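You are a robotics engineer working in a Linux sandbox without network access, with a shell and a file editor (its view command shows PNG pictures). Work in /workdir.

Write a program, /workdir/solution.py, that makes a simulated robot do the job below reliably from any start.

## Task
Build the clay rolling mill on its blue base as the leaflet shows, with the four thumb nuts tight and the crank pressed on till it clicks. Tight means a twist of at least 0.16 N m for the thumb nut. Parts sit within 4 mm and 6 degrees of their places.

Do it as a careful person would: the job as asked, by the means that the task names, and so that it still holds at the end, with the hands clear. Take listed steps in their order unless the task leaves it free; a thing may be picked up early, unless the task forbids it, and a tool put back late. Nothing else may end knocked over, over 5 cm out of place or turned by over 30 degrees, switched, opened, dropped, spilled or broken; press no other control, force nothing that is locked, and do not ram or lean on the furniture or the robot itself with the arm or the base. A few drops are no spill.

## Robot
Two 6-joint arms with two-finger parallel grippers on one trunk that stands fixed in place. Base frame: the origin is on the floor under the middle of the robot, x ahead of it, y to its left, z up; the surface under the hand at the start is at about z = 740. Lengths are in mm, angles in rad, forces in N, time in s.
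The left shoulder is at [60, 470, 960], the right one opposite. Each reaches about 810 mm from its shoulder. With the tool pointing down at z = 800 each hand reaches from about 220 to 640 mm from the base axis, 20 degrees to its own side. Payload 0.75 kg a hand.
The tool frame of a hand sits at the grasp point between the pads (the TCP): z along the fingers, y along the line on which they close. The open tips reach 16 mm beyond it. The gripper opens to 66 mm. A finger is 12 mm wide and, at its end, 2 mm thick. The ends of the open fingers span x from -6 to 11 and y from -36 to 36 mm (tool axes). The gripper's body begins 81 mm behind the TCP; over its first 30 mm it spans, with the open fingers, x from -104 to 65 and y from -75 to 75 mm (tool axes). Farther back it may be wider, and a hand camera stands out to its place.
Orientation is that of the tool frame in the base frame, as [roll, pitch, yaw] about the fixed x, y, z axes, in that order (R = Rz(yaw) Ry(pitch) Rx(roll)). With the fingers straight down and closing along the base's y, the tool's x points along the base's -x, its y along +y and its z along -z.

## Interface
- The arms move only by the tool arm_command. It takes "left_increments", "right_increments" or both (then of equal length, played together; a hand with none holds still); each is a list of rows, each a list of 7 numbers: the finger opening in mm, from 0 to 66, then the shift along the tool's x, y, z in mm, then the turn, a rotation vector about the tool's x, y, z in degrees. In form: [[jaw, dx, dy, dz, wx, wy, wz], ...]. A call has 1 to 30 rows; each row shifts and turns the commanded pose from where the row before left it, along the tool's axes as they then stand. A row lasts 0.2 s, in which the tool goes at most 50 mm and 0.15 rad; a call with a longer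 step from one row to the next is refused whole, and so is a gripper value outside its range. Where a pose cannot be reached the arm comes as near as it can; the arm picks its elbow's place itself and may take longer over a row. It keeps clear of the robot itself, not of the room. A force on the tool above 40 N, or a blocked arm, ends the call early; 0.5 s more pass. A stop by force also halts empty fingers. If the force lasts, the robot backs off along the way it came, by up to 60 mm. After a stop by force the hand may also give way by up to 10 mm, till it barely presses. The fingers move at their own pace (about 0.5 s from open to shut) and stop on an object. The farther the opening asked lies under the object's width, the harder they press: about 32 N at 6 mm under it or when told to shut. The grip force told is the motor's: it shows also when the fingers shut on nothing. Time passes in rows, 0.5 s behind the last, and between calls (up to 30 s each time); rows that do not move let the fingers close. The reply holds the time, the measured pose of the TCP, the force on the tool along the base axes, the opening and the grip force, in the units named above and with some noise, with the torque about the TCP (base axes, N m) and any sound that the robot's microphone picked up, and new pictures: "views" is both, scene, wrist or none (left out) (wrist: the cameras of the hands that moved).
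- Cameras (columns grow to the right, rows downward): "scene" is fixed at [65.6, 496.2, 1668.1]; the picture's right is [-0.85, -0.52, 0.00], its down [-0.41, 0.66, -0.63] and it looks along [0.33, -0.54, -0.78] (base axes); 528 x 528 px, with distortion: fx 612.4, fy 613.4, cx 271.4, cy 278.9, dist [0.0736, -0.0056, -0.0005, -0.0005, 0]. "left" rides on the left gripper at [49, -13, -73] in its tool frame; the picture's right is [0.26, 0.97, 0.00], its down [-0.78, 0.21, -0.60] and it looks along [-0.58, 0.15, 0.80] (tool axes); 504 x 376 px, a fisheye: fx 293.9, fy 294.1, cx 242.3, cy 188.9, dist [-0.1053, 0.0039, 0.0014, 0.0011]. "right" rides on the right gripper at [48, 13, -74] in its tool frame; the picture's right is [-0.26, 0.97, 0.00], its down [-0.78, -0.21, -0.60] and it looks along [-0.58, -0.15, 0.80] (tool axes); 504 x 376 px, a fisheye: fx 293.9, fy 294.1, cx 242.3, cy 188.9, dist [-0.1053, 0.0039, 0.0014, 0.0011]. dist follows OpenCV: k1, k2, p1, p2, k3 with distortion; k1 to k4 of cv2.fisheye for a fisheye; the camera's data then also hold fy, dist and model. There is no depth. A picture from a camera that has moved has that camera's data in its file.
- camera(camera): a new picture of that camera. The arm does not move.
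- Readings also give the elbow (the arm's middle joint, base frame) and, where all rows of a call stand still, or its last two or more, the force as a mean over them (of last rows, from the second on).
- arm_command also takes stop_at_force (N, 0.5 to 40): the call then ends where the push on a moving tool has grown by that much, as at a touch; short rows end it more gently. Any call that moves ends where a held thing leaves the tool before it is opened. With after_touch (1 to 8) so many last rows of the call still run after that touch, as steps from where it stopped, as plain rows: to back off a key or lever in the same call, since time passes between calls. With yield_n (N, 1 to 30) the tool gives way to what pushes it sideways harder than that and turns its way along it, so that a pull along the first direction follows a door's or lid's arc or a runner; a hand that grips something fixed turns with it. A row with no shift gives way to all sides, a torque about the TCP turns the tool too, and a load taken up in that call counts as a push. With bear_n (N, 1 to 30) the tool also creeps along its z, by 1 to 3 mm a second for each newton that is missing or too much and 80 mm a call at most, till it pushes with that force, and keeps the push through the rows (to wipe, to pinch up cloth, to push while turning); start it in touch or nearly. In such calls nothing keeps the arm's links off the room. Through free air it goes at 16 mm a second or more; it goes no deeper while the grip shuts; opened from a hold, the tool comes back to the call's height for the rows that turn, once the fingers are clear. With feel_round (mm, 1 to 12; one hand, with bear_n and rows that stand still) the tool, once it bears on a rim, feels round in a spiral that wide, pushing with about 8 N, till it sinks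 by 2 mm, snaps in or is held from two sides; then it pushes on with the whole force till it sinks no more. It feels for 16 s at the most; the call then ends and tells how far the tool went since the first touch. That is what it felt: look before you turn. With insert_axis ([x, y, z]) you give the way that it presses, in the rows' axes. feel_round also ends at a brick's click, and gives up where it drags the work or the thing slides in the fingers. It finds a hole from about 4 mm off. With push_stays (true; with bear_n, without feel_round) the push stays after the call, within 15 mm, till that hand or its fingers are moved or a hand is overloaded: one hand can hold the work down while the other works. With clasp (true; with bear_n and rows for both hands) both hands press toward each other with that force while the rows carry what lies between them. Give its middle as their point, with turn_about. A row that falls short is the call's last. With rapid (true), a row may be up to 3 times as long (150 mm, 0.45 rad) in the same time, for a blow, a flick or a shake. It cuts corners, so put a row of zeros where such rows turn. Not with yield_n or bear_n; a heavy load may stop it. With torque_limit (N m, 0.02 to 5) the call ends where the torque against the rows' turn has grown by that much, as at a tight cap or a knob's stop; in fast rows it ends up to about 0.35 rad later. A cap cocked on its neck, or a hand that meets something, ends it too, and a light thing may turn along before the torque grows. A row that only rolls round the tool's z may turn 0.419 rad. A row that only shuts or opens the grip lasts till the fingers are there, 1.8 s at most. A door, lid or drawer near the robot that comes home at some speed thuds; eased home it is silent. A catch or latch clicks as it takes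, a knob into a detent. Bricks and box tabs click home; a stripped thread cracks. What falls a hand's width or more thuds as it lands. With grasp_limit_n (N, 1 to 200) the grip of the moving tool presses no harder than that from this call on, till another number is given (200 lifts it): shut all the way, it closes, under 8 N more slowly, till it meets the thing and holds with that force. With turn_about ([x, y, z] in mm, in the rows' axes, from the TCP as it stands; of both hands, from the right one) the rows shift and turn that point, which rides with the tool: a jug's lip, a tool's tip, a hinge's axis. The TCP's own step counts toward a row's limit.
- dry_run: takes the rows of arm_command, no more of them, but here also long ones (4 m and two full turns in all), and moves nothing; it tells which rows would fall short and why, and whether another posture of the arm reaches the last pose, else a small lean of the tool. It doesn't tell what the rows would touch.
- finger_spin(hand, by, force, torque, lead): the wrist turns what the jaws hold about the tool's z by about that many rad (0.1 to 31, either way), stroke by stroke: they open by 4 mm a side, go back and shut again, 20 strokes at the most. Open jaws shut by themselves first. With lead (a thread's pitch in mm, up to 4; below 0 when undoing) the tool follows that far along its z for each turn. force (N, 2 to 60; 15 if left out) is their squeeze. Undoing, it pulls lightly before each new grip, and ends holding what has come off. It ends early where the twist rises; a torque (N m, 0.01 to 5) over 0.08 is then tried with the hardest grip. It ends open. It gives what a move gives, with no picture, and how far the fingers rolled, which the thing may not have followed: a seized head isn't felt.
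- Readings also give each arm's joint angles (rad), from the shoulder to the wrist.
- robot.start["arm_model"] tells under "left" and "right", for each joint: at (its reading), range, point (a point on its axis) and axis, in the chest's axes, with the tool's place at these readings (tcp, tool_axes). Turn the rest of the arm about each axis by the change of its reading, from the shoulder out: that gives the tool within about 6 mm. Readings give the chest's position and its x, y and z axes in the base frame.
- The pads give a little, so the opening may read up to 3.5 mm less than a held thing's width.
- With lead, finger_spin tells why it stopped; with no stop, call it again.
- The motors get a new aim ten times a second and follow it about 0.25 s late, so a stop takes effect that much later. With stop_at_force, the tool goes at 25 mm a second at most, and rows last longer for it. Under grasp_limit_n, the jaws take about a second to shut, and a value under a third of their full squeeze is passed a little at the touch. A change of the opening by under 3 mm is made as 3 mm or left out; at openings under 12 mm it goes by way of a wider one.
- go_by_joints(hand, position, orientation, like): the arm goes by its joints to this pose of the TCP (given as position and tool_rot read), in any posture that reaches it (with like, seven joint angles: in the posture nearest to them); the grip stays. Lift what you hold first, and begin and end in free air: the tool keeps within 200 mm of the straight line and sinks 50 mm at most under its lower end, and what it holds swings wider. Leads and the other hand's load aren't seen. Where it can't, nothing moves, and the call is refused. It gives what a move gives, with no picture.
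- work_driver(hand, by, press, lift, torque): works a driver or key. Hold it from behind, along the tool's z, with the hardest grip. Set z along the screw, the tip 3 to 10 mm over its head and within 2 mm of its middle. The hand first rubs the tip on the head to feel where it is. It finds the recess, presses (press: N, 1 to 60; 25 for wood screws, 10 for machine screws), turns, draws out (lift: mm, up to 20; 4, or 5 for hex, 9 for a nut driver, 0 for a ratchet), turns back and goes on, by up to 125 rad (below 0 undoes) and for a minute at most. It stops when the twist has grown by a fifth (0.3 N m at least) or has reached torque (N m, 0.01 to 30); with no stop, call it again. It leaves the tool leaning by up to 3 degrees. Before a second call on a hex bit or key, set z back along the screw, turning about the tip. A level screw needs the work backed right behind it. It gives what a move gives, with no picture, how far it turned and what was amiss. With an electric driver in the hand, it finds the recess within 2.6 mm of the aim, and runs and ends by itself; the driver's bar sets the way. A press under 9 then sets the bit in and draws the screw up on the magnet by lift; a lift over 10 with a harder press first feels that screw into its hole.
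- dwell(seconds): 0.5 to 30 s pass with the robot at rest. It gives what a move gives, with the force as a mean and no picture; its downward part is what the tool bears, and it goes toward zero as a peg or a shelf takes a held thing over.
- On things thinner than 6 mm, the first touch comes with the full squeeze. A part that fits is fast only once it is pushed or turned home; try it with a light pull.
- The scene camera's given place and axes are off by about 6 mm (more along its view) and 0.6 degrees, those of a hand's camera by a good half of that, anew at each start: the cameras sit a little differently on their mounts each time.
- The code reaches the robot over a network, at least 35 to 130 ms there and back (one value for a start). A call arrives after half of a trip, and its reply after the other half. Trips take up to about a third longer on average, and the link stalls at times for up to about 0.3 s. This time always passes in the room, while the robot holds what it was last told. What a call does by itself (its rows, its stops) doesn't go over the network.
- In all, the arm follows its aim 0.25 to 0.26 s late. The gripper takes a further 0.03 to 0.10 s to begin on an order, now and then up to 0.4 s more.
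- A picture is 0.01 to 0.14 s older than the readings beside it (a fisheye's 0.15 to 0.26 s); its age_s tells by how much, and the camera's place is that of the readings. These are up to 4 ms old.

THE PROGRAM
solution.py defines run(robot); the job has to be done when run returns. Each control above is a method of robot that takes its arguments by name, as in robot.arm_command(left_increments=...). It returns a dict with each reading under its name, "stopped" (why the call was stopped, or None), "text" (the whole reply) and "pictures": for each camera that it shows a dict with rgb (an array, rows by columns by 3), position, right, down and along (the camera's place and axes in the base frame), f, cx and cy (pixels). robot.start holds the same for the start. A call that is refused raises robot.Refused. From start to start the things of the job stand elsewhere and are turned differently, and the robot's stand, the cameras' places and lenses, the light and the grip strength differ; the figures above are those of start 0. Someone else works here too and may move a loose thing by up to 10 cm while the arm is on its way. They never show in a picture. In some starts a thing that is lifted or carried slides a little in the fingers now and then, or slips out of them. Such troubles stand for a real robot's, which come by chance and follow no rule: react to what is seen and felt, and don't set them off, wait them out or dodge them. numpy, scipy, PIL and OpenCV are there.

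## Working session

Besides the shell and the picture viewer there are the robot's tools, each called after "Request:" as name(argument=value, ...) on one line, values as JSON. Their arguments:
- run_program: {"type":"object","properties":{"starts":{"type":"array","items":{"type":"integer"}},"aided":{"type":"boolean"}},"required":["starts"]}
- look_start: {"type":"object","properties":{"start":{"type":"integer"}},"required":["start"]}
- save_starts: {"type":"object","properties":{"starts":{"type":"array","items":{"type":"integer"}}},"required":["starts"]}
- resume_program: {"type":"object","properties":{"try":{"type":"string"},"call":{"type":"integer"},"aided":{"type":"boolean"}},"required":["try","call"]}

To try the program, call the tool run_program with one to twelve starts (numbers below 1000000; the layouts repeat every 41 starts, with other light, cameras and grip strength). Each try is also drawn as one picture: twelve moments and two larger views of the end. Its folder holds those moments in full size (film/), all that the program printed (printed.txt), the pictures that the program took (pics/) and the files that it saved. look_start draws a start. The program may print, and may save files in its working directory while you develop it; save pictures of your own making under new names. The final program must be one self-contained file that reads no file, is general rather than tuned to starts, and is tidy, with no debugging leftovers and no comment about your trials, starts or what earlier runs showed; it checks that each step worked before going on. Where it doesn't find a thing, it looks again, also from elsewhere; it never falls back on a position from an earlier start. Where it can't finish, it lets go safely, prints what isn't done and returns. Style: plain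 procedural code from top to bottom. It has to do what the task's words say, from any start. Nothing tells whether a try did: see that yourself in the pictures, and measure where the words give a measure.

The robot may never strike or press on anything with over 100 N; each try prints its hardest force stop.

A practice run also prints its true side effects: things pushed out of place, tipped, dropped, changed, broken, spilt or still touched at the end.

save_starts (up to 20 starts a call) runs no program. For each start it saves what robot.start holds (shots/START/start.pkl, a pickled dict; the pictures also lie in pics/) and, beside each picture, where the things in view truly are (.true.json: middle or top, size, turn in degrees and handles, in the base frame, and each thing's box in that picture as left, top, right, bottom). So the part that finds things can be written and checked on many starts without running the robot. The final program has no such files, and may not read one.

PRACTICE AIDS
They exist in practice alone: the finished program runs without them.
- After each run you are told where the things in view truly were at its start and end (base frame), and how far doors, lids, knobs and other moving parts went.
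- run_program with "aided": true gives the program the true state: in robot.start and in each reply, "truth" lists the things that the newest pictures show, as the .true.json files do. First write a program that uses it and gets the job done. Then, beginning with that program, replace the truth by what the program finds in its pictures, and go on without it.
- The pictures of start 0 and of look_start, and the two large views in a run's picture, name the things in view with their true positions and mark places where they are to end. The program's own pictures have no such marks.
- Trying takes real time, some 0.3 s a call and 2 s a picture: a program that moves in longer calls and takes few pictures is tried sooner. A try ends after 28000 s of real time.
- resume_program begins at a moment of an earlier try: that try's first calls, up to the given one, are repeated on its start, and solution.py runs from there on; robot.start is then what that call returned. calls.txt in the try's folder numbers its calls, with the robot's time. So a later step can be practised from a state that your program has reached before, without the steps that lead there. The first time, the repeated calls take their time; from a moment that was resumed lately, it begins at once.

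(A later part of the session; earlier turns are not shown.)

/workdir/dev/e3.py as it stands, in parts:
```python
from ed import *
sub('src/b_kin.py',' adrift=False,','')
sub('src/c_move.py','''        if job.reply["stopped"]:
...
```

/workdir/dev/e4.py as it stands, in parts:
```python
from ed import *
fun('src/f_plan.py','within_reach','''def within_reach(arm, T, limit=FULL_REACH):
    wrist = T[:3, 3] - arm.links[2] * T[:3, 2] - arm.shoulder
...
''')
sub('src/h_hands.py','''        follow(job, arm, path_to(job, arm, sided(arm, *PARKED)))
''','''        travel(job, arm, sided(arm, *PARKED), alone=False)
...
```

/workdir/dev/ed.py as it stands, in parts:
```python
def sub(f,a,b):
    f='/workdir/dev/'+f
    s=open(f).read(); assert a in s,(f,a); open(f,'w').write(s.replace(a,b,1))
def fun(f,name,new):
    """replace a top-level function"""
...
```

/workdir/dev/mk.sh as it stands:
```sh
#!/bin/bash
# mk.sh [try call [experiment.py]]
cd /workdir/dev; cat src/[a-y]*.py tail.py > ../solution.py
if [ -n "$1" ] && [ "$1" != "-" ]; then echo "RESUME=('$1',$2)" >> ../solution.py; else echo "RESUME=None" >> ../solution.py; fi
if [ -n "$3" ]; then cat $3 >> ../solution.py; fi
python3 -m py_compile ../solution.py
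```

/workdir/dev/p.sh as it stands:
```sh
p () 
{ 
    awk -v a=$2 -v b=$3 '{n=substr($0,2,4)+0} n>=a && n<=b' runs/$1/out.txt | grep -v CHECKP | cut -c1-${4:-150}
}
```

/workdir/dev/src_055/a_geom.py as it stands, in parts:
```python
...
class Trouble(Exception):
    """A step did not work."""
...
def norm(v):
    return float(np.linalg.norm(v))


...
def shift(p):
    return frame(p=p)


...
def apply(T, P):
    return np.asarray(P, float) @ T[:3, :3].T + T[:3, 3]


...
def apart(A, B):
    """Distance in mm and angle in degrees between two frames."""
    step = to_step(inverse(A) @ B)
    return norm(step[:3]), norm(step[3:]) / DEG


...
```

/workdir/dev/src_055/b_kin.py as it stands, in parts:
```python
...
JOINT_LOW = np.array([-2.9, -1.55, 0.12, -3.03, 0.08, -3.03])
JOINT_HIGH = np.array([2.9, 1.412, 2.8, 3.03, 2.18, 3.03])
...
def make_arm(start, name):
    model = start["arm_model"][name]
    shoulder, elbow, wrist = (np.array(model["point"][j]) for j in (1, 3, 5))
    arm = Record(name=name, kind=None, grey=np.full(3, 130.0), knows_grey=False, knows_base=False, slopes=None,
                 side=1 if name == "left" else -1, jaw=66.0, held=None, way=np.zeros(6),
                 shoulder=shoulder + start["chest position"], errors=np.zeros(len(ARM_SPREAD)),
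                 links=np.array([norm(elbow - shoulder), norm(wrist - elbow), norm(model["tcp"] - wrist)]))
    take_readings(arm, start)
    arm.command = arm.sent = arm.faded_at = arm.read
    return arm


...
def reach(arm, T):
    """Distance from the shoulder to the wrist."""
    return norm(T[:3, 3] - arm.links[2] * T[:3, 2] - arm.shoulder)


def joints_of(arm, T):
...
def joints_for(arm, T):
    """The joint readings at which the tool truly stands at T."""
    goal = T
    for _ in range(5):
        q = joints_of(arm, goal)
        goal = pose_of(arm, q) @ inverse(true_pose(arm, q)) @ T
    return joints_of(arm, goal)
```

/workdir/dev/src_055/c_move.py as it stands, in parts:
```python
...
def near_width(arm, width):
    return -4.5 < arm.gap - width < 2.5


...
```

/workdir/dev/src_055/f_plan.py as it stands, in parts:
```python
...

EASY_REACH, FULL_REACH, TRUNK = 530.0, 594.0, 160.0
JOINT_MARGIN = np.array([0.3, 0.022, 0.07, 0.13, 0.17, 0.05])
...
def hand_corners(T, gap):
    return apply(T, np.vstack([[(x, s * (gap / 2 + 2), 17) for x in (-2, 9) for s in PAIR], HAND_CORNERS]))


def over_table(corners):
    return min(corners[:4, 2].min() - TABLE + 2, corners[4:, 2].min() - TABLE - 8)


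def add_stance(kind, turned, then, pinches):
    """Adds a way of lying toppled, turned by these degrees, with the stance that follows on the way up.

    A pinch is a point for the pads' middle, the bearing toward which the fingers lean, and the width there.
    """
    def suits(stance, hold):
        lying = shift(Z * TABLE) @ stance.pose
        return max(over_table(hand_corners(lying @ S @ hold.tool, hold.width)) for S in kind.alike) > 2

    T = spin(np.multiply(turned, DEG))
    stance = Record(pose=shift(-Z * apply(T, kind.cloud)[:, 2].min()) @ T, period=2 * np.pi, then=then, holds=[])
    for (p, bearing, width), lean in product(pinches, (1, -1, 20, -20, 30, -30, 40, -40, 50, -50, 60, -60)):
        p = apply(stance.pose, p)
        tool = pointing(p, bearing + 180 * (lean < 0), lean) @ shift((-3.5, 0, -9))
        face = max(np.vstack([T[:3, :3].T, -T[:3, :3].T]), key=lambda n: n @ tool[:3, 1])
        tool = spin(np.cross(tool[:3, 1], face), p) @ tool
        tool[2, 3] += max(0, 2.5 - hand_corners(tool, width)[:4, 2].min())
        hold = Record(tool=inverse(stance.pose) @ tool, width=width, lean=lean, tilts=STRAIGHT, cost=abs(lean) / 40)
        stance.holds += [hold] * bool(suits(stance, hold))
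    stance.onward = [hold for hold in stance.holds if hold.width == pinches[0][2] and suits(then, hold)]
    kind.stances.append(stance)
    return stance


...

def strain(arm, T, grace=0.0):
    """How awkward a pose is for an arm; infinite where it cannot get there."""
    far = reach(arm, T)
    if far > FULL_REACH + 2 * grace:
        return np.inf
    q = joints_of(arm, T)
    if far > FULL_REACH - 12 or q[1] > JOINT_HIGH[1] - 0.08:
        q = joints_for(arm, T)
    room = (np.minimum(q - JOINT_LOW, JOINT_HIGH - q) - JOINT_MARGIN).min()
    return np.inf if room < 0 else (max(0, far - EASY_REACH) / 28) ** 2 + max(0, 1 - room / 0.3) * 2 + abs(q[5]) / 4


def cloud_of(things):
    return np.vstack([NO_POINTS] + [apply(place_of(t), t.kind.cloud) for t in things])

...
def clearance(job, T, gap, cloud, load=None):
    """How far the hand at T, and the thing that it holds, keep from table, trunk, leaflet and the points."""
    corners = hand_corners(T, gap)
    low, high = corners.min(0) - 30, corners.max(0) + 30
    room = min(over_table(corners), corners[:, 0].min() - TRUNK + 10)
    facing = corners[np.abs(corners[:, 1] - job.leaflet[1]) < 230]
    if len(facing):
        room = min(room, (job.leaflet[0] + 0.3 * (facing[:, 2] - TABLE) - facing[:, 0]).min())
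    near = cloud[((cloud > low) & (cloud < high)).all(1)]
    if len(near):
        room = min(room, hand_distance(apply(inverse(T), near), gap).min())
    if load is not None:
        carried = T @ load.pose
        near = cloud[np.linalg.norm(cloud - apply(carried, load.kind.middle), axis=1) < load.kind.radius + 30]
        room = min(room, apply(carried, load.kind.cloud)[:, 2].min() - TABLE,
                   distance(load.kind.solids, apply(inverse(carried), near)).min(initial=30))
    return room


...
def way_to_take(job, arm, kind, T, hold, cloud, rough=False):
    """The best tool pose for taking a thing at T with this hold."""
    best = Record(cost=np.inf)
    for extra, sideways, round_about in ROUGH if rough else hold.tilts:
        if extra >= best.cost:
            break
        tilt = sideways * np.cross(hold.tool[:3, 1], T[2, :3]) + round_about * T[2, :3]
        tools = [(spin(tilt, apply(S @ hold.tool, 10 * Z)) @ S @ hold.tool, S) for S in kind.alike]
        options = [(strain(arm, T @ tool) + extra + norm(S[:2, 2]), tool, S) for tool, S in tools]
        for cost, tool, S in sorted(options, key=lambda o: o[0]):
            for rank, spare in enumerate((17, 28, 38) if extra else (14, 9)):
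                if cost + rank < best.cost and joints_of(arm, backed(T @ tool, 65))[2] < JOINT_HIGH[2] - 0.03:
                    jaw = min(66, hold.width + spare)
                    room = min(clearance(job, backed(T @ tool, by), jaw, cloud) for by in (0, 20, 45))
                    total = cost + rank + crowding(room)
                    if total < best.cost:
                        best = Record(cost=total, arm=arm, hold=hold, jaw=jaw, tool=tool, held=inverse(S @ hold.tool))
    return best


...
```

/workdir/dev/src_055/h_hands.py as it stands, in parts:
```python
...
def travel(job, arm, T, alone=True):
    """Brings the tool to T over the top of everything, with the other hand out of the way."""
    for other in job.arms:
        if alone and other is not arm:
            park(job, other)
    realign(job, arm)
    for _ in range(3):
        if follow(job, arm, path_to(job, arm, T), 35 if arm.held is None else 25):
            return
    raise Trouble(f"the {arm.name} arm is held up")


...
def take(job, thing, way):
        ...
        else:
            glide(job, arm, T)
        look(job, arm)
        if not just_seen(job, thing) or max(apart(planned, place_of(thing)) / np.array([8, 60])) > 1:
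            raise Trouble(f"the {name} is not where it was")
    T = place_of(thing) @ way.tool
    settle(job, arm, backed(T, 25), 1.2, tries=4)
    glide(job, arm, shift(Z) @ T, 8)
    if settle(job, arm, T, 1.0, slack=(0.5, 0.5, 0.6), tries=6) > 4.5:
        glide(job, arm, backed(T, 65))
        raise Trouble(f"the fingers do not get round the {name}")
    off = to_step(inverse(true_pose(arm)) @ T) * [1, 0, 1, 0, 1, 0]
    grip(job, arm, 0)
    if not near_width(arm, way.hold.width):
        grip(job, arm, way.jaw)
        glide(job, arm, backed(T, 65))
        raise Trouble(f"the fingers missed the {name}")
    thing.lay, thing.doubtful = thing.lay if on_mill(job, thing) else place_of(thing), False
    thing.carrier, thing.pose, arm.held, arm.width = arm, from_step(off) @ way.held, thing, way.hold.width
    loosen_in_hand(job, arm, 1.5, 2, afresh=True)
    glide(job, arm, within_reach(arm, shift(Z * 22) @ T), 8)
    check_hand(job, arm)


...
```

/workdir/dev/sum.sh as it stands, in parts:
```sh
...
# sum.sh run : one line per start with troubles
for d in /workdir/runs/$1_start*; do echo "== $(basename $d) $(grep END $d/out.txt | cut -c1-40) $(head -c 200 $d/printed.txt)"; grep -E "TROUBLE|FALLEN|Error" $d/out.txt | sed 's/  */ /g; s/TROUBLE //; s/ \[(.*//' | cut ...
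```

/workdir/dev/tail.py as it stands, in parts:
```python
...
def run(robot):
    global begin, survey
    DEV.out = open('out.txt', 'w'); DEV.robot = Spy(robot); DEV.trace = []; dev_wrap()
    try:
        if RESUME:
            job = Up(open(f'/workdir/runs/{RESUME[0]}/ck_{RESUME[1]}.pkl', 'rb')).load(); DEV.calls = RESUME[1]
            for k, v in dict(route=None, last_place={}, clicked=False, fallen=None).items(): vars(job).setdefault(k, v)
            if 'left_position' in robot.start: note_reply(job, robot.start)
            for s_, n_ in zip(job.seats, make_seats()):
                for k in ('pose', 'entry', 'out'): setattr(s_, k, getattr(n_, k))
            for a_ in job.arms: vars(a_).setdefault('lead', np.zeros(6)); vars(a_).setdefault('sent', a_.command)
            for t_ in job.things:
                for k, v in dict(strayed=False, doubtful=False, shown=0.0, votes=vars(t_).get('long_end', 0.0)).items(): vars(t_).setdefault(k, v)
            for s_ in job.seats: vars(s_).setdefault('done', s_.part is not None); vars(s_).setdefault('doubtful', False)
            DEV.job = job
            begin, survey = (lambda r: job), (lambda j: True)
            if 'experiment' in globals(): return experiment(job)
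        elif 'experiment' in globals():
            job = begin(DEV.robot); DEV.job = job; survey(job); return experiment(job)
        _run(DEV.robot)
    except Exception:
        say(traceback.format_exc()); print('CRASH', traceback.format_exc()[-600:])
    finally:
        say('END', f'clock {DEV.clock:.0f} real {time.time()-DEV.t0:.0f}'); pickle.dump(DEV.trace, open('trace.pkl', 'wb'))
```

View /workdir/pics/m.png

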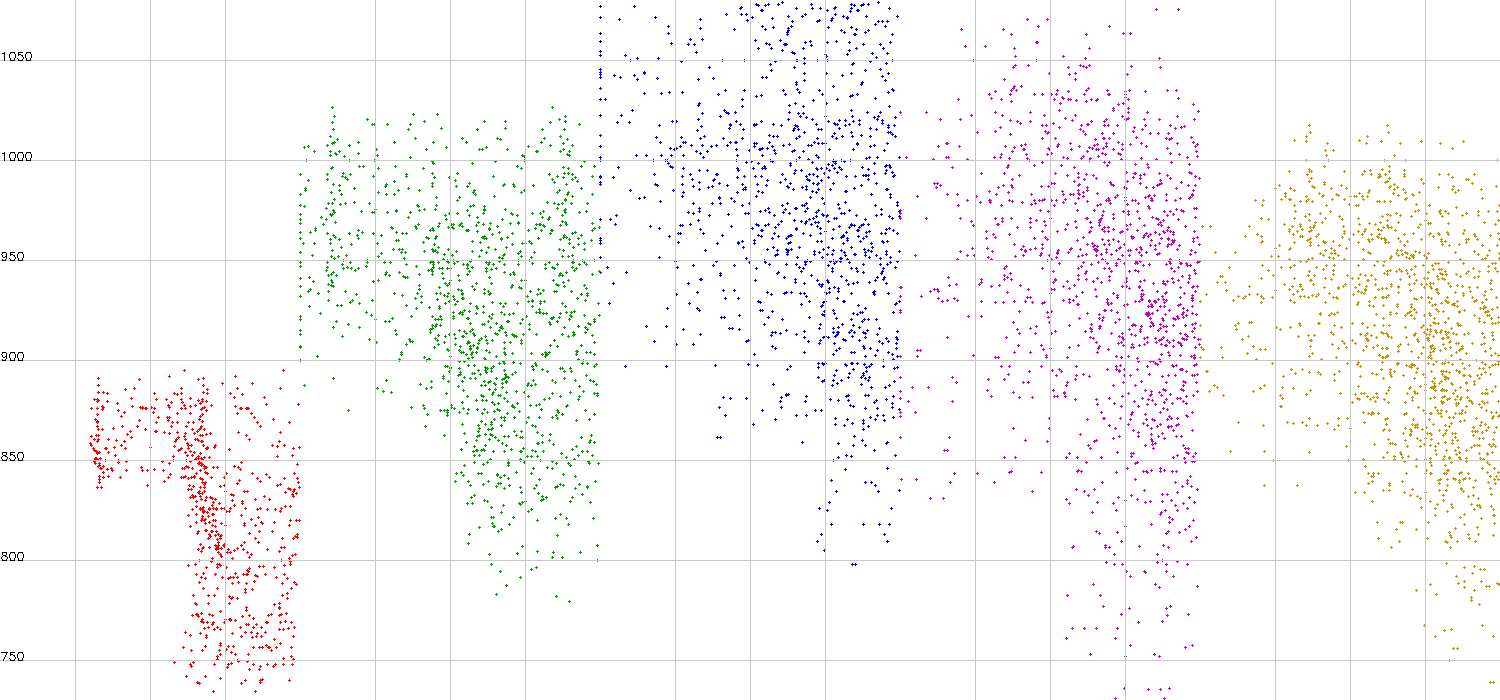

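```bash
cd /workdir; cat > dev/q23.py <<'E'
exec(open('/workdir/dev/off.py').read())
good,bad=pickle.load(open('/tmp/gb.pkl','rb'))
from scipy.optimize import minimize
def excess(rule):
    out=[]
    for T in bad:
        xs=np.arange(-60,200,2.)
        out.append(next((x for x in xs if rule(shift(X*x)@T)>=0),200))
    return np.array(out)
def show(name,rule):
    e=excess(rule);print(name,np.percentile(e,[0,2,5,10,25,50,75,90,100]))
show('now',lambda T:hand_corners(T,66)[:,0].min()-151)
for x0,z0 in((180,900),(180,920),(175,930),(170,950)):
    show((x0,z0),lambda T:np.maximum(hand_corners(T,66)[:20,0]-x0,hand_corners(T,66)[:20,2]-z0).min())
# spheres on the axis
for backs in ((0,100,235),(0,90,160,235)):
  P=np.array([[apply(T,(0,0,-b)) for b in backs] for T in bad])
  def d(v,P): return (np.hypot(np.maximum(P[...,0]-v[0],0),np.maximum(P[...,2]-v[1],0))-v[2:]).min(-1)
  best=min((minimize(lambda v:np.abs(d(v,P)).mean(),np.r_[150,z,[50]*len(backs)],method='Powell') for z in(750,800,850)),key=lambda r:r.fun)
  print(backs,best.x,best.fun,np.percentile(d(best.x,P),[0,5,25,50,75,95,100]))
E
python3 dev/q23.py
```

```text
now [-26.  -26.  -24.  -20.  -12.    4.   26.   56.8 170. ]
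(180, 900) [-60.  -40.  -14.   -5.4   3.5  10.   26.   45.4 134. ]
(180, 920) [-60.   -26.12  -3.7    0.     6.    18.    36.    50.8  134.  ]
(175, 930) [-50.  -28.8  -6.   -2.    2.   16.   34.   48.  130. ]
(170, 950) [-50. -24. -10.  -6.   0.  14.  32.  46. 124.]
(0, 100, 235) [537.9  898.87   0.   -66.75 -54.1 ] 1.261785111510714e-17 [-0. -0. -0. -0. -0. -0. -0.]
(0, 90, 160, 235) [ 608.01 1030.45   -0.    -28.06 -383.26 -408.06] 1.2881687757403092e-25 [0. 0. 0. 0. 0. 0. 0.]
```

```bash
cd /workdir; cat > dev/q23.py <<'E'
exec(open('/workdir/dev/off.py').read())
good,bad=pickle.load(open('/tmp/gb.pkl','rb'))
from scipy.optimize import least_squares
B=np.array(bad)
def d(v):
    x0,z0=150,v[0]
    pts=np.array([(0,v[1],v[2]),(0,-v[1],v[2]),(0,v[3],v[4]),(0,-v[3],v[4]),(0,0,v[5])]);r=np.array([v[6],v[6],v[7],v[7],v[8]])
    P=np.einsum('nij,kj->nki',B[:,:3,:3],pts)+B[:,None,:3,3]
    return (np.hypot(np.maximum(P[...,0]-x0,0),np.maximum(P[...,2]-z0,0))-r).min(-1)
rng=np.random.default_rng(0);res=[]
for k in range(60):
    v=np.array([800,20,0,45,-100,-220,30,50,60])+rng.normal(size=9)*[40,10,10,15,20,30,8,15,15];v[6:]=np.abs(v[6:])+11
    r=least_squares(d,v,loss='soft_l1',f_scale=3,bounds=([600,-99,-99,-99,-300,-400,10,10,10],[950,99,99,99,99,0,200,200,200]));res.append((r.cost,r.x,np.percentile(d(r.x),[0,5,25,50,75,95,100])))
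for r in sorted(res,key=lambda r:r[0])[:5]: print(round(r[0]),r[1].round(),r[2].round())
E
python3 dev/q23.py
```

```text
2788 [ 842.   28.    4.   46.  -64. -119.   41.   52.   95.] [-30. -13.  -5.   0.   4.  17.  63.]
2803 [ 843.   30.    3.   43.  -72. -119.   40.   57.   93.] [-31. -13.  -4.   0.   4.  17.  64.]
2803 [ 843.   30.    3.   43.  -72. -119.   40.   57.   93.] [-31. -13.  -4.   0.   4.  17.  64.]
2803 [ 843.   30.    3.   43.  -72. -119.   40.   57.   93.] [-31. -13.  -4.   0.   4.  17.  64.]
2803 [ 843.  -30.    3.   43.  -72. -119.   40.   57.   93.] [-31. -13.  -4.   0.   4.  17.  64.]
```

```bash
cd /workdir/dev; cat > /tmp/e1.py <<'E'
from ed import *
sub('src/b_kin.py','jaw=66.0, held=None, way=np.zeros(6),','jaw=66.0, held=None, way=np.zeros(6), setbacks=[],')
fun('src/f_plan.py','strain','''def strain(arm, T, grace=0.0):
    """How awkward a pose is for an arm; infinite where it cannot get there, or has twice failed to."""
    far = reach(arm, T)
    failed = sum(norm((S - T)[:3, 3]) < 75 and apart(S, T)[1] < 14 for S in arm.setbacks)
    if far > FULL_REACH + 2 * grace or failed > 1:
        return np.inf
    q = joints_of(arm, T)
    if far > FULL_REACH - 12 or q[1] > JOINT_HIGH[1] - 0.08:
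        q = joints_for(arm, T)
    room = (np.minimum(q - JOINT_LOW, JOINT_HIGH - q) - JOINT_MARGIN).min()
    if room < 0:
        return np.inf
    return (max(0, far - EASY_REACH) / 28) ** 2 + max(0, 1 - room / 0.3) * 2 + abs(q[5]) / 4 + 4 * failed
''')
sub('src/f_plan.py','EASY_REACH, FULL_REACH, TRUNK = 530.0, 594.0, 160.0','EASY_REACH, FULL_REACH = 530.0, 594.0')
sub('src/f_plan.py','''def add_stance(''','''def off_trunk(corners):
    """The robot keeps its fingers, palm and wrist farther off the low part of its trunk."""
    return min(corners[:, 0].min() - 150, (corners[:20, ::2] - (172, 925)).max(1).min())


def add_stance(''')
sub('src/f_plan.py','min(over_table(corners), corners[:, 0].min() - TRUNK + 10)','min(over_table(corners), off_trunk(corners))')
sub('src/f_plan.py','for by in (0, 20, 45))\n                    total','for by in (0, 20, 45, 65))\n                    total')
sub('src/h_hands.py','''            return
    raise Trouble(f"the {arm.name} arm is held up")''','''            return
    arm.setbacks.append(T)
    raise Trouble(f"the {arm.name} arm is held up")''')
sub('src/h_hands.py','''tries=6) > 4.5:
        glide''','''tries=6) > 4.5:
        arm.setbacks.append(T)
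        glide''')
sub('src/h_hands.py','''    if not near_width(arm, way.hold.width):
        grip''','''    if not near_width(arm, way.hold.width):
        arm.setbacks.append(T)
        grip''')
sub('tail.py',"vars(a_).setdefault('lead', np.zeros(6));","vars(a_).setdefault('setbacks', []);")
E
PYTHONPATH=. python3 /tmp/e1.py; grep -n TRUNK src/*; cat src/ef_fallen.py; sed -n 1,330p src/e_see.py
```

```text
# ---------------------------------------------------------------- things that have fallen

def stray_colour(job, view, kind):
    """Where a picture shows a kind's colour that no known thing accounts for, and where known things cover it."""
    own, covered = np.zeros((2, *view.free.shape), bool)
    for thing in job.things:
        own |= silhouette(view, thing.kind, inverse(view.camera) @ place_of(thing), kind.colour)
        covered |= silhouette(view, thing.kind, inverse(view.camera) @ place_of(thing))
    colour = (view.colours[kind.colour] & view.free & ~grow(own, 3)).astype(np.uint8)
    return cv2.morphologyEx(colour, cv2.MORPH_OPEN, np.ones((3, 3))) > 0, covered | ~view.free


def stray_places(job, view, kind):
    """The places on the table where such patches show that are about as large as a thing of this kind."""
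    _, _, stats, centres = cv2.connectedComponentsWithStats(stray_colour(job, view, kind)[0].astype(np.uint8))
    places = []
    for area, uv in zip(stats[1:, cv2.CC_STAT_AREA], centres[1:]):
        p = on_plane(view, uv, TABLE + 15)
        far = norm(p - view.camera[:3, 3])
        fitting = 0.2 < area * (far / view.lens["f"] / kind.radius) ** 2 < 6
        on_table = job.bare[np.linalg.norm(GRID - p, axis=1) < 40].any() or norm(p - spot(job.base)) < 130
        if fitting and far < 450 and on_table and abs(p[1]) < 500 and in_work_area(job, p):
            places.append(p)
    return places


def colour_votes(views, P):
    """For each point, how far the pictures agree that it belongs to a stray patch."""
    return sum(pixels(view.votes, project(view.lens, apply(inverse(view.camera), P.reshape(-1, 3))))
               for view in views).reshape(P.shape[:-1])


def fall_guesses(kind, p, views):
    """Poses near p that lie within the stray patches: for each stance some flat on the table and some propped up."""
    space = np.array(list(product(range(-70, 71, 4), range(-70, 71, 4), range(2, 130, 4)))) + [*p[:2], TABLE]
    votes = colour_votes(views, space)
    best = space[np.argmax(votes - np.linalg.norm(space - p, axis=1) / 150)]
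    patch = space[(votes > 1.5) & (np.linalg.norm(space - best, axis=1) < 1.5 * kind.radius)]
    centre = np.vstack([best, patch]).mean(0)
    skin = kind.skin[kind.paint == kind.colour]
    middle, random, guesses = skin.mean(0), np.random.default_rng(0), []
    skin = random.choice(skin - middle, 90)
    for stance, propped in product(kind.stances, (False, True)):
        R = np.array([turn(Z * yaw) @ stance.pose[:3, :3] for yaw in np.arange(0, stance.period, 24 * DEG)])
        c = np.tile([*centre[:2], centre[2] if propped else TABLE + apply(stance.pose, middle)[2]], (len(R), 1))
        for spread in np.geomspace(9, 0.7, 18):
            steps = spread * random.normal(size=(len(R), 14, 6)) * [1, 1, propped, 0.6 * propped, 0.6 * propped, 1]
            steps[:, 0] = 0
            turns = Rotation.from_rotvec(steps[..., 3:].reshape(-1, 3) / max(kind.radius, 40)).as_matrix()
            R, c = turns.reshape(len(R), -1, 3, 3) @ R[:, None], c[:, None] + steps[..., :3]
            P = skin @ R.swapaxes(2, 3) + c[:, :, None]
            score = colour_votes(views, P).mean(2) - np.maximum(0, TABLE - P[..., 2].min(2)) / 10
            R, c, score = (a[np.arange(len(a)), score.argmax(1)] for a in (R, c, score))
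        guesses += [(frame(R[k], c[k]) @ shift(-middle), propped) for k in np.argsort(-score)[:3]]
    return guesses


def likeness(view, kind, result):
    """How well a fit explains a picture: by its edges, and by the stray patch that it covers."""
    shape = silhouette(view, kind, result.C, kind.colour) & (view.votes != 0)
    patch = (view.votes > 0) & grow(shape, 8)
    overlap = (shape & patch).sum() / max(1, (shape | patch).sum())
    return (result.support + result.agreement + 2 * overlap) * (overlap > 0.2)


def try_guess(job, kind, T, propped, shots, keep=False):
    """Fits a new thing at T to several pictures, and tells how well that went. Unless it is kept, nothing changes."""
    before = remember(job)
    thing, merits = add_thing(job, kind, T, 3, 5), [0.0]
    loosen(job, thing, (0, 0, 3 * propped), (6 * propped, 6 * propped, 0))
    for arm, reply, view in shots:
        take_readings(arm, reply)
        arm.slopes = None
        result = fit(job, view, arm, thing)
        if convincing(result):
            merits.append(likeness(view, kind, result) - 0.12 * propped)
            if keep:
                accept(job, view, arm, thing, result)
            else:
                commit(job, absorb(job, arm, thing, result))
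    over_the_table = in_work_area(job, middle_of(thing))
    if not keep:
        restore(job, before)
    return sum(merits) * over_the_table


def find_fallen(job, kind, p, shots):
    """Finds out afresh, from several close pictures, how a thing near p lies: on any side, and on anything."""
    for thing in of_kind(job, kind):
        if thing.carrier is None and (thing.doubtful or thing.missed) and norm(middle_of(thing) - p) < 30 + kind.radius:
            forget(job, thing)
    for _, _, view in shots:
        colour, covered = stray_colour(job, view, kind)
        away = cv2.distanceTransform((~colour).astype(np.uint8), cv2.DIST_L2, 3)
        view.votes = np.where(colour, 1, np.where(covered, 0, -np.minimum(away / 5, 2)))
    guesses = fall_guesses(kind, p, [view for _, _, view in shots])
    tried = [(try_guess(job, kind, *guess, shots), guess) for guess in guesses]
    score, guess = max(tried, key=lambda t: t[0] + 0.1 * t[1][0][2, 2])
    if score > 5:
        try_guess(job, kind, *guess, shots, keep=True)
        job.things[-1].doubtful = False
    note_reply(job, job.reply)


# ---------------------------------------------------------------- pictures

def project(lens, P):
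    r = np.hypot(P[:, 0], P[:, 1]) + 1e-9
    angle = np.minimum(np.arctan2(r, P[:, 2]), 1.35)
    bent = angle * np.polyval([*lens["dist"][::-1], 1], angle ** 2) / r
    return np.c_[lens["cx"] + lens["f"] * bent * P[:, 0], lens["cy"] + lens["fy"] * bent * P[:, 1]]


def ray(lens, uv):
    v = (uv - np.array([lens["cx"], lens["cy"]])) / [lens["f"], lens["fy"]]
    angles = np.linspace(0, 1.35, 200)
    angle = np.interp(norm(v), angles * np.polyval([*lens["dist"][::-1], 1], angles ** 2), angles)
    return np.r_[np.sin(angle) * unit(v), np.cos(angle)]


def pixels(image, uv):
    """Values at these pixels; zero outside the picture."""
    u, v = np.round(uv).astype(int).T
    inside = (u >= 0) & (v >= 0) & (u < image.shape[1]) & (v < image.shape[0])
    return np.where(inside, image[v * inside, u * inside], np.zeros(1, image.dtype))


def fill(image, uv):
    cv2.fillConvexPoly(image, cv2.convexHull(np.round(uv * 4).astype(np.int32)), 1, shift=2)


def grow(mask, by):
    return cv2.dilate(mask.astype(np.uint8), np.ones((2 * by + 1, 2 * by + 1), np.uint8)) > 0


def open_view(picture):
    smooth = cv2.GaussianBlur(picture["rgb"].astype(np.float32), (0, 0), 0.7)
    red, green, blue = np.moveaxis(16 * np.sqrt(smooth + 8), 2, 0)
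    v, u = np.mgrid[:smooth.shape[0], :smooth.shape[1]]
    free = (u > 2) & (v > 2) & (u < u.max() - 2) & (v < v.max() - 2)
    free &= np.hypot(u - picture["cx"], v - picture["cy"]) < 262
    tones = np.dstack([(red + green + blue) / 3, 1.3 * (red - green), 1.1 * (blue - (red + green) / 2)])
    return Record(lens=picture, smooth=smooth, tones=tones, free=free)


def hide_fingers(view, arm):
    mask = np.zeros(view.free.shape, np.uint8)
    for side, piece in product(PAIR, FINGER):
        corners = apply(inverse(arm.mount), (piece + Y * arm.gap / 2) * [1, side, 1])
        for k in range(len(corners)):
            for other in corners[:k]:
                fill(mask, project(view.lens, np.vstack([np.linspace(corners[k], other, 4), corners.mean(0)])))
    view.free &= ~grow(mask, 2)


def sort_colours(view, arm):
    """Masks of the kit's colours, judged against the grey of the table."""
    image = cv2.GaussianBlur(view.smooth, (0, 0), 0.7) + 4
    sample = image[view.free][::5]
    tint = np.log(sample / sample[:, 1:2]) - np.log(arm.grey / arm.grey[1])
    table = sample[(np.abs(tint).max(1) < (0.06 if arm.knows_grey else 0.2)) & (sample[:, 1] > 55)]
    if len(table) > 600:
        arm.grey, arm.knows_grey = np.median(table, 0), True
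    red, light, blue = np.moveaxis(np.log(image / arm.grey), 2, 0)
    red, blue = red - light, blue - light
    view.tints = np.dstack([red, blue, light])
    hue, strength = np.arctan2(blue, red) / DEG, np.hypot(red, blue)

    def tinted(low, high, least):
        return (hue > low) & (hue < high) & (strength > least)

    view.colours = {
        "blue": tinted(108, 160, 0.1), "green": tinted(-160, -115, 0.15), "red": tinted(-22, 12, 0.35),
        "orange": tinted(-46, -24, 0.3) | tinted(-65, -24, 0.66), "yellow": tinted(-110, -67, 0.25),
        "wood": tinted(-67, -47, 0.22) & (strength < 0.66), "black": (strength < 0.16) & (light < -0.45),
        "white": (strength < 0.15) & (light > 0.2), "grey": (strength < 0.08) & (light > -0.6) & (light < 0.25)}
    view.shades = {**view.colours, "white": (strength < 0.22) & (light > -0.35),
                   "black": (strength < 0.2) & (light < -0.2)}


def hidden(solids, eye, P):
    """Which of the points lie behind or in one of the solids."""
    d = P - eye
    d[np.abs(d) < 1e-9] = 1e-9
    result = np.zeros(len(P), bool)
    for s in solids:
        if s.form == "box":
            t0, t1 = (s.a + 0.15 - eye) / d, (s.b - 0.15 - eye) / d
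            enter, leave = np.minimum(t0, t1).max(1), np.maximum(t0, t1).min(1)
        else:
            n = unit(s.b - s.a)
            level, speed = (eye - s.a) @ n, d @ n + 1e-9
            off, drift = eye - s.a - level * n, d - speed[:, None] * n
            a, b = (drift ** 2).sum(1) + 1e-9, drift @ off
            root = np.sqrt(np.maximum(b * b - a * (off @ off - (s.r - 0.15) ** 2), 0))
            t0, t1 = (0.15 - level) / speed, (norm(s.b - s.a) - 0.15 - level) / speed
            enter = np.maximum((-b - root) / a, np.minimum(t0, t1))
            leave = np.minimum((-b + root) / a, np.maximum(t0, t1))
        result |= (enter < leave) & (enter < 1) & (leave > 0)
    return result


def in_sight(view, kind, C, P, others):
    """Which points of a thing at C, in the camera's frame, the picture can show."""
    Q = apply(C, P)
    seen = (Q[:, 2] > 10) & pixels(view.free, project(view.lens, Q))
    seen[seen] = ~hidden(kind.solids, inverse(C)[:3, 3], P[seen])
    for other, back in others:
        seen[seen] = ~hidden(other.solids, back[:3, 3], apply(back, Q[seen]))
    return seen


def outline(kind, eye):
    edges = [kind.edges]
    for s in kind.solids:
        if s.form == "rod":
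            n = unit(s.b - s.a)
            out = eye - s.a - n * (n @ (eye - s.a))
            sine = s.r / norm(out)
            for side in PAIR if sine < 0.95 else ():
                flank = s.r * (unit(out) * sine + side * np.cross(n, unit(out)) * np.sqrt(1 - sine ** 2))
                edges.append(line(s.a + flank, s.b + flank))
    return np.vstack(edges)


def silhouette(view, kind, C, colour=None):
    mask = np.zeros(view.free.shape, np.uint8)
    for solid, rim in zip(kind.solids, kind.rims):
        Q = apply(C, rim)
        if colour in (None, solid.colour) and (Q[:, 2] > 5).any():
            fill(mask, project(view.lens, Q[Q[:, 2] > 5]))
    return mask > 0


def edge_points(view, C, edges):
    """Pixels of edge points, the normals there, and how a step of the thing shifts them along these."""
    P = edges[:, :3]
    uv = project(view.lens, apply(C, P))
    slopes = np.stack([(project(view.lens, apply(C, P + 0.01 * axis)) - uv) / 0.01 for axis in (X, Y, Z)], 2)
    tangent = np.einsum("nij,nj->ni", slopes, edges[:, 3:])
    normal = tangent[:, ::-1] * [1, -1] / (np.linalg.norm(tangent, axis=1)[:, None] + 1e-9)
    J = np.einsum("ni,nij->nj", normal, slopes)
    return uv, normal, np.c_[J, np.cross(P, J)]


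def find_edges(view, uv, normal, span):
    """How far along its normal each point's edge lies, and how clear it is."""
    gap = 0.5 if span < 8 else 1.0
    steps = np.arange(-span - 2 * gap, span + 2.01 * gap, gap)
    profile = 0
    for aside in (-1.5, 0, 1.5):
        at = (uv + aside * normal[:, ::-1] * [1, -1])[:, None] + steps[:, None] * normal[:, None]
        profile = profile + cv2.remap(view.tones, at.astype(np.float32), None, cv2.INTER_LINEAR,
                                      borderMode=cv2.BORDER_REPLICATE) / 3
    slope = np.linalg.norm(profile[:, 2:] - profile[:, :-2], axis=2) / (2 * gap)
    before, here, after, steps = slope[:, :-2], slope[:, 1:-1], slope[:, 2:], steps[2:-2]
    score = np.sqrt(here) * (here >= before) * (here >= after) * np.exp(-0.5 * (steps / (0.8 * span)) ** 2)
    best = np.arange(len(uv)), score.argmax(1)
    a, b, c = before[best], here[best], after[best]
    offset = steps[best[1]] + gap * np.clip(0.5 * (a - c) / np.minimum(a - 2 * b + c, -1e-6), -0.5, 0.5)
    return offset, np.clip((b - 1.2) / 4, 0, 1) * (score[best] > 0)


def find_mount(arm, pictures):
    """The hand camera's true place on the gripper, from the edges of the open fingers in the mean of its pictures."""
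    picture = {**pictures[-1], "rgb": np.mean([p["rgb"] for p in pictures], 0)}
    given = frame(np.array([picture["right"], picture["down"], picture["along"]]).T, picture["position"])
    given = from_step(to_step(inverse(arm.read) @ given))
    finger = np.vstack([line((-4.18, 0.9, 8), (-23.84, 6.36, -46), 2.5),
                        line((7.9, 0.08, 16.9), (2.6, 0.08, 16.9), 0.9),
                        line((10, 5.06, 10), (16.02, 18.03, -20), 1.7)]) + np.r_[Y * arm.gap / 2, 0, 0, 0]
    edges = np.vstack([finger, finger * [1, -1, 1, 1, -1, 1]])
    view, firmness, best = open_view(picture), np.diag(np.r_[[3.0] * 3, [0.004] * 3] ** -2), (-1, None)
    for guess in product(range(-6, 7, 4), range(-6, 7, 4), range(-15, 16, 5)):
        step = np.r_[given[:3, :3] @ guess, 0, 0, 0]
        for span in (16, 14, 10, 8, 6, 4, 3, 2, 2):
            uv, normal, J = edge_points(view, inverse(given) @ from_step(step), edges)
            offset, weight = find_edges(view, uv, normal, span)
            weight *= pixels(view.free, uv) / (1 + (4 * offset / span) ** 2)
            step += np.linalg.solve(J.T @ (weight[:, None] * J) + firmness, J.T @ (weight * offset) - firmness @ step)
        if weight.sum() > best[0]:
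            best = weight.sum(), step
    return inverse(from_step(best[1])) @ given


# ---------------------------------------------------------------- where things are
#
# One Kalman filter holds the errors of both arms and the poses of all things. A thing's pose is
# kept relative to what carries it: the table, an arm or the base.

ARM_STATE = len(ARM_SPREAD)
GRID = np.array(list(product(np.arange(150, 800, 10), np.arange(-600, 610, 10), [TABLE])))


def slot(job, item):
    if item.kind is None:
        first = ARM_STATE * (item is job.arms[1])
        return slice(first, first + ARM_STATE)
    first = 2 * ARM_STATE + 6 * [t is item for t in job.things].index(True)
    return slice(first, first + 6)


def place_of(item):
    if item is None:
        return np.eye(4)
    return true_pose(item) if item.kind is None else place_of(item.carrier) @ item.pose


def spot(item):
    return place_of(item)[:3, 3]


def middle_of(thing):
    return apply(place_of(thing), thing.kind.middle)


def loosen(job, thing, mm, degrees, afresh=False, axes=None):
    """Widens what is known of a thing's pose, by these spreads along and about the room's axes or the given ones."""
    own, T = slot(job, thing), place_of(thing)
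    if afresh:
        job.doubt[own], job.doubt[:, own] = 0, 0
    axes = adjoint(inverse(T) @ (shift(T[:3, 3]) if axes is None else axes))
    axes = axes * np.r_[np.ones(3) * mm, np.ones(3) * degrees * DEG]
    job.doubt[own, own] += axes @ axes.T


def put_on_table(job, thing, T, mm, degrees):
    thing.carrier, thing.pose = None, T
    give = 1.5 if thing.kind in (IDLER, DRIVER, CRANK) else 0.15 if T[2, 2] > 0.99 else 0.7
    loosen(job, thing, (mm, mm, give), (give, give, degrees), afresh=True)


def add_thing(job, kind, T, mm, degrees):
    strayed = job.base is not None
    thing = Record(kind=kind, seen=0, missed=0, seen_at=-1, shown=0.0, votes=0.0, moves=0, lay=T,
                   strayed=strayed, doubtful=strayed)
    job.things.append(thing)
    job.doubt = np.pad(job.doubt, (0, 6))
    put_on_table(job, thing, T, mm, degrees)
    return thing


def forget(job, thing):
    if thing.seen:
        job.last_place[thing.kind.name] = spot(thing)
    own = slot(job, thing)
    job.doubt = np.delete(np.delete(job.doubt, own, 0), own, 1)
    job.things = [t for t in job.things if t is not thing]


def adjoint(T):
    R = T[:3, :3]
    return np.block([[R, np.cross(T[:3, 3], R.T).T], [np.zeros((3, 3)), R]])


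def turn_round(job, thing, twin):
    """Takes a thing to lie the other way round, which is known as well as the first."""
    own, A = slot(job, thing), adjoint(inverse(twin))
    thing.pose, job.doubt[own] = thing.pose @ twin, A @ job.doubt[own]
    job.doubt[:, own] = job.doubt[:, own] @ A.T


def sensitivity(job, item):
    """How the filter's state moves an arm's tool or a thing, in its own axes."""
    A = np.zeros((6, len(job.doubt)))
    if item.kind is None:
        if item.slopes is None:
            back = inverse(true_pose(item))
            item.slopes = np.array([to_step(back @ true_pose(item, None, item.errors + 1e-5 * e)) / 1e-5
                                    for e in np.eye(ARM_STATE)]).T
        A[:, slot(job, item)] = item.slopes
        return A
    A[:, slot(job, item)] = np.eye(6)
    return A if item.carrier is None else A + adjoint(inverse(item.pose)) @ sensitivity(job, item.carrier)


def expect(job, arm, thing):
    """A thing's pose in the camera, its sensitivity and its covariance."""
    T = inverse(true_pose(arm)) @ place_of(thing)
    A = sensitivity(job, thing) - adjoint(inverse(T)) @ sensitivity(job, arm)
    floor = np.diag(np.r_[[0.25] * 3, [0.25 / thing.kind.radius] * 3] ** 2)
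    return inverse(arm.mount) @ T, A, A @ job.doubt @ A.T + floor


def best_shift(view, shape, colour, span):
    """The shift in the picture that lays a shape best over a colour's mask, and how well it lies there."""
    x, y, w, h = cv2.boundingRect(shape.astype(np.uint8))
    if w == 0:
        return np.zeros(2), -1.0
    pad = span + 4
    window = np.pad(colour, pad)[y:y + h + 2 * pad, x:x + w + 2 * pad] - 0.4
    window *= np.pad(view.free, pad)[y:y + h + 2 * pad, x:x + w + 2 * pad]
    shape = np.pad(shape[y:y + h, x:x + w], 4)
    stencil = (1.5 * shape - 0.5 * grow(shape, 4)) / shape.sum()
    score = cv2.matchTemplate(window.astype(np.float32), stencil.astype(np.float32), cv2.TM_CCORR)
    _, best, _, at = cv2.minMaxLoc(score - 0.03 * ((np.indices(score.shape) / span - 1) ** 2).sum(0))
    return np.array(at, float) - span, best


def colour_share(view, kind, C, others, shape, masks):
    """The share of a thing's visible faces that has its colour."""
    thin = len(kind.skin) // 1000 * 2 + 1
    P, paint = kind.skin[::thin], kind.paint[::thin]
    uv = project(view.lens, apply(C, P))
    seen = in_sight(view, kind, C, P, others) & (paint != "") & pixels(~grow(~shape, 1), uv)
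    hits = sum(pixels(masks[c], uv[seen & (paint == c)]).sum() for c in set(paint[seen]))
    return hits / max(1, seen.sum())


def fit(job, view, arm, thing):
    """Fits a thing's edges to the picture, starting from where it is expected."""
    kind = thing.kind
    C0, _, S = expect(job, arm, thing)
    middle, camera, others = apply(C0, kind.middle), inverse(true_pose(arm) @ arm.mount), []
    for other in job.things:
        C = camera @ place_of(other)
        centre = apply(C, other.kind.middle)
        wide = sum(np.arcsin(min(1, k.radius / norm(c))) for k, c in ((kind, middle), (other.kind, centre)))
        if other is not thing and unit(centre) @ unit(middle) > np.cos(wide):
            others.append((other.kind, inverse(C)))
    step, C, edges = np.zeros(6), C0, None
    for lap in range(20):
        if lap % 3 == 0:
            edges = outline(kind, inverse(C)[:3, 3])
            edges = edges[in_sight(view, kind, C, edges[:, :3], others)]
            if len(edges) < 14:
                return None
        uv, normal, J = edge_points(view, C, edges)
        if lap == 0:
            unsure = np.percentile(np.sqrt(np.einsum("ni,ij,nj->n", J, S, J)), 85)
            span = np.clip(2 * unsure + 1.5, 2, 14)
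        if lap == 0 and unsure > 3 and thing.carrier is None:
```

```bash
cd /workdir; for s in 75 79 73 67; do echo == $s; grep -E "TROUBLE|FALLEN|Error|!! .*(reach|force)" runs/055_start$s/out.txt | sed 's/  */ /g; s/ \[(.*//' | cut -c1-140; done; dev/mk.sh 055_start65 638
```

```text
== 75
[ 46] TROUBLE the thumb nut is not where it was
[ 64] FALLEN thumb nut [279. 0. 749.] thumb nut#165@[279. 1. 740.]up[0. 0. 1.]v0.0
[ 177] TROUBLE the bearing block slipped out of the fingers
[ 189] FALLEN bearing block [447. 264. 755.] bearing block#196@[447. 264. 740.]up[-0. -0. 1.]v2.7
[ 755] TROUBLE the thumb nut slipped out of the fingers
[ 767] FALLEN thumb nut [442. 121. 749.] thumb nut#218@[442. 121. 740.]up[ 0. -0. 1.]v0.0
== 79
[ 372] TROUBLE the feed board does not go in
[ 392] TROUBLE the feed board does not sit in its place
[ 574] TROUBLE the cap is not where it was
[ 583] FALLEN cap [ 454. -115. 755.] cap#251@[ 454. -117. 740.]up[ 0. -0. 1.]v2.5
== 73
[ 44] TROUBLE the spacer is not where it was
[ 53] FALLEN spacer [365. 62. 759.] spacer#131@[365. 62. 740.]up[-0. -0. 1.]v0.0
[ 115] !! arm_command stopped: stopped in row 3 (left hand): the force on the tool passed its limit at 40 N (the readings | stops so far: 1,
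[ 118] !! arm_command stopped: stopped in row 3 (left hand): the force on the tool passed its limit at 40 N (the readings | stops so far: 2,
[ 481] FALLEN thumb nut [ 592. -373. 749.] thumb nut#158@[ 592. -373. 740.]up[-0. -0. 1.]v0.0
[ 827] TROUBLE the thumb nut is not where it was
== 67
[ 894] !! arm_command stopped: stopped in row 7 (right hand): the force on the tool passed its limit at 40 N (the reading | stops so far: 1,
[ 897] !! arm_command stopped: stopped in row 1 (right hand): the force on the tool passed its limit at 40 N (the reading | stops so far: 2,
[ 920] TROUBLE the thumb nut slipped out of the fingers
```

Request:
resume_program(try="055_start65", call=638, aided=true)

```text
start 65: the program ran to its end; ended at 1919 s after 481 calls; force stops 0; side effects: none; picture: runs/058_start65/film.png
truly, at the start (base frame, mm): bearing block middle [592.0, 426.0, 755.0], turned -8.0 degrees; bearing block middle [340.0, -19.0, 755.0], turned -122.0 degrees; spacer block middle [340.0, 402.0, 758.0], turned 166.0 degrees; spacer block middle [368.0, -303.0, 758.0], turned -48.0 degrees; cap block middle [479.0, 487.0, 755.0], turned -62.0 degrees; cap block middle [361.0, -74.0, 755.0], turned -91.0 degrees; idle roller middle [446.0, 363.0, 762.0], turned 177.0 degrees; drive roller middle [515.0, 349.0, 762.0], turned 176.0 degrees; feed board middle [495.0, -12.0, 775.0], turned 25.0 degrees; feed board middle [468.0, -141.0, 775.0], turned 6.0 degrees; thumb nut middle [301.0, 506.0, 749.0], turned -153.0 degrees; thumb nut middle [315.0, 300.0, 749.0], turned -142.0 degrees; thumb nut middle [599.0, 61.0, 749.0], turned -104.0 degrees; hand crank middle [458.0, -267.0, 751.0], turned 0.0 degrees; roller rest middle [480.0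, 361.0, 746.0], turned -93.0 degrees; rolling mill base middle [470.0, 150.0, 803.0], turned -90.0 degrees
truly, at the end (base frame, mm): bearing block middle [333.0, 113.0, 771.0], turned -88.0 degrees; bearing block middle [338.0, -20.0, 771.0], turned 92.0 degrees; spacer block middle [333.0, 113.0, 804.0], turned 92.0 degrees; spacer block middle [337.0, -20.0, 804.0], turned -88.0 degrees; cap block middle [333.0, 113.0, 838.0], turned -88.0 degrees; cap block middle [337.0, -20.0, 838.0], turned 92.0 degrees; idle roller middle [335.0, 48.0, 785.0], turned -178.0 degrees; drive roller middle [335.0, 38.0, 822.0], turned -178.0 degrees; feed board middle [380.0, 48.0, 782.0], turned 92.0 degrees; feed board middle [290.0, 44.0, 782.0], turned 92.0 degrees; thumb nut middle [359.0, 113.0, 862.0], turned 141.0 degrees; thumb nut middle [364.0, -19.0, 862.0], turned 110.0 degrees; thumb nut middle [305.0, 111.0, 862.0], turned 149.0 degrees; thumb nut middle [310.0, -21.0, 862.0], turned -150.0 degrees; hand crank middle [334.0, -61.0, 800.0], turned -178.0 degrees; square window wall middle [345.0, -452.0, 778.0], turned 0.0 degrees
```

```bash
cd /workdir; grep -E "TROUBLE|FALLEN|Error|move_part|take |!! .*(reach|force)" runs/058_start65/out.txt | sed 's/  */ /g; s/ \[(.*//' | cut -c1-150; . dev/p.sh; p 055_start67 885 900 200;  p 055_start79 335 395 170 | grep -v settle
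```

```text
[ 638] CHECKPOINT move_part clock 0 real 343
[ 638] move_part move(thumb nut#207@[376. 354. 753.]up[-1. 0.3 0. ]v0.0 c1.9 to [360. 320. 740.])
[ 638] take thumb nut#207@[376. 354. 753.]up[-1. 0.3 0. ]v0.0 way(left c0.1 lean-40 at[-4.6 0. 20.5] jaw39)
[ 640] !! arm_command stopped: None | left hand out of reach, approached as far as the arm can: row 28 (row 28: the arm would meet the robot's body; s
[ 642] !! arm_command stopped: None | left hand out of reach, approached as far as the arm can: row 1 (row 1: the arm would meet the robot's body; sho
[ 644] !! arm_command stopped: None | left hand out of reach, approached as far as the arm can: row 1 (row 1: the arm would meet the robot's body; sho
[ 645] TROUBLE the left arm is held up
[ 654] FALLEN thumb nut [368. 350. 753.] thumb nut#247@[376. 354. 754.]up[-1. 0. -0.]v0.0
[ 654] CHECKPOINT move_part clock 1195 real 572
[ 654] move_part move(thumb nut#247@[376. 354. 754.]up[-1. 0. -0.]v0.0 c1.6 to [360. 360. 752.])
[ 654] take thumb nut#247@[376. 354. 754.]up[-1. 0. -0.]v0.0 way(left c0.1 lean1 at[-9.1 3.3 9. ] jaw31)
[ 681] CHECKPOINT move_part clock 1262 real 598
[ 681] move_part move(thumb nut#247@[361. 353. 753.]up[-1. 0. -0.]v0.0 c2.4 to [360. 320. 740.])
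[ 681] take thumb nut#247@[361. 353. 753.]up[-1. 0. -0.]v0.0 way(left c0.6 lean-40 at[-4.6 0. 20.5] jaw39)
[ 684] TROUBLE the thumb nut is not where it was
[ 693] FALLEN thumb nut [370. 344. 753.] thumb nut#268@[361. 344. 753.]up[-1. -0. 0.]v0.0
[ 693] CHECKPOINT move_part clock 1286 real 612
[ 693] move_part move(thumb nut#268@[361. 344. 753.]up[-1. -0. 0.]v0.0 c1.8 to [360. 320. 740.])
[ 693] take thumb nut#268@[361. 344. 753.]up[-1. -0. 0.]v0.0 way(left c0.0 lean-40 at[-4.6 0. 20.5] jaw39)
[ 718] take thumb nut#268@[363. 321. 740.]up[0. 0. 1.]v0.0 way(left c0.2 lean0 at[ 0. 0. 20.5] jaw39)
[ 830] take thumb nut#98@[ 282. -102. 740.] way(right c1.8 lean0 at[ 0. 0. 20.5] jaw39)
[ 952] take thumb nut#99@[ 382. -143. 740.] way(right c0.3 lean0 at[ 0. 0. 20.5] jaw39)
[1073] take crank#136@[ 436. -240. 752.] way(right c1.4 lean-30 at[ 29.2 -20. 14.8] jaw21.5)
[ 887]     look r gap37.4 thu167:0.8/0.8/s2.6
[ 889]     look r gap37.4 thu167:0.8/0.9/s1.2
[ 893]     settle [ -4.7  -2.4 -10.7] [-0.6  1.2  0.4] F [-10.7  -4.9  -5.3]
[ 894]     !! arm_command stopped: stopped in row 7 (right hand): the force on the tool passed its limit at 40 N (the reading | stops so far: 1, the hardest at 40 N
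[ 897]       !! arm_command stopped: stopped in row 1 (right hand): the force on the tool passed its limit at 40 N (the reading | stops so far: 2, the hardest at 40 N
[ 898]     settle [ -3.1  -1.3 -11.4] [-0.5  0.6  0.1] F [17.7  8.2 -0.4]
[ 899]     grip r 0 gap 24.3 force 33.4
[ 337]       feed [334.1 -22.4 827.1] miss [-4.3  2.7 -2.1] [0.3 0.2 0.5] F [ -7.  -25.    9.7]
[ 340]       feed [338.2 -25.2 822.6] miss [-4.4  1.6 -4.2] [-0.1  0.6  0.3] F [ -0.9 -14.1  17.9]
[ 343]       feed [343.6 -28.6 819.2] miss [-3.1 -0.2 -6. ] [-0.7  0.4  0.5] F [ 4.2 -0.3 13.4]
[ 344]       look r gap51.2 bas105:0.7/0.9/s1.3 idl121:0.7/0.8/s0.8 fee162:1.0/1.0/s1.3 fee172:1.0/0.8/s5.3 bea182:1.0/0.9/s1.5 HELD  [-23.2   0.2  81.4]
[ 344]       refit feed board [-0.1 -2.   1.7 -2.2  0.1  0.1] 0.89
[ 350]       look r gap51.4 bas105:0.7/0.9/s1.1 idl121:0.8/1.0/s1.5 fee162:0.9/1.0/s0.9 fee172:1.0/0.9/s2.3 bea182:1.0/1.0/s1.0 HELD  [-27.5   0.2  79.5]
[ 361]       feed [339.1 -25.5 827.5] miss [-0.5 -0.6 -1.2] [-0.2  0.1  0.1] F [-1.8 -3.6  4.1]
[ 364]       feed [334.  -20.6 826. ] miss [-4.3  2.  -2.8] [0.4 0.5 0.3] F [  0.8 -13.6  12. ]
[ 367]       feed [338.1 -23.3 821.6] miss [-3.6  1.7 -4.2] [-0.   0.5  0. ] F [  0.  -12.1  17.3]
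[ 370]       feed [343.4 -26.7 818.2] miss [-3.1 -1.6 -6.8] [-0.8  0.2  0.4] F [ 8.2  5.7 16.5]
[ 371]       look r gap51.4 bas105:0.7/0.9/s1.6 idl121:0.7/0.9/s1.7 fee162:0.9/1.0/s0.6 fee172:0.9/0.9/s5.6 bea182:1.0/1.0/s0.8 HELD  [-31.6   0.1  77. ]
[ 372]       TROUBLE the feed board does not go in
[ 372] set_down right [ 689.3 -389.5  740.5]
[ 375]   look r gap51.4 fee172:0.9/0.9/s2.9 HELD  [-33.2  -0.   76.1]
[ 377]   feed [ 648.9 -368.9  810. ] miss [-0.6 -0.2  0.3] [ 0.1  0.4 -0.3] F [-25.3  -4.5   3.7]
[ 378]   grip r 62 gap 62.4 force 0.0
[ 380]   look r gap62.4 fee172:0.9/1.0/s1.9
[ 380] fill_seat seat:feed board[-45.   0.   8.]
[ 380]   return_to_seat seat:feed board[-45.   0.   8.]
[ 386]     look l gap65.9 bas105:0.8/0.9/s1.7 idl121:1.0/0.9/s1.2 fee162:1.0/1.0/s2.2 bea116:1.0/0.9/s1.0
[ 389]     look l gap65.9 bas105:0.7/1.0/s1.4
[ 392]     look l gap65.9 bas105:0.9/1.0/s1.7
[ 392]     TROUBLE the feed board does not sit in its place
[ 392] fill_seat seat:feed board[-45.   0.   8.]
[ 392]   take feed board#172@[ 690. -389.  740.] way(right c4.5 lean20 at[  0.  -48.2  70. ] jaw66)
```

```bash
cd /workdir; dev/mk.sh; tail -1 solution.py; df -h /workdir | tail -1; du -sh runs
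```

```text
RESUME=None
/dev/vda        252G   29G   53G  36% /
26G	runs
```

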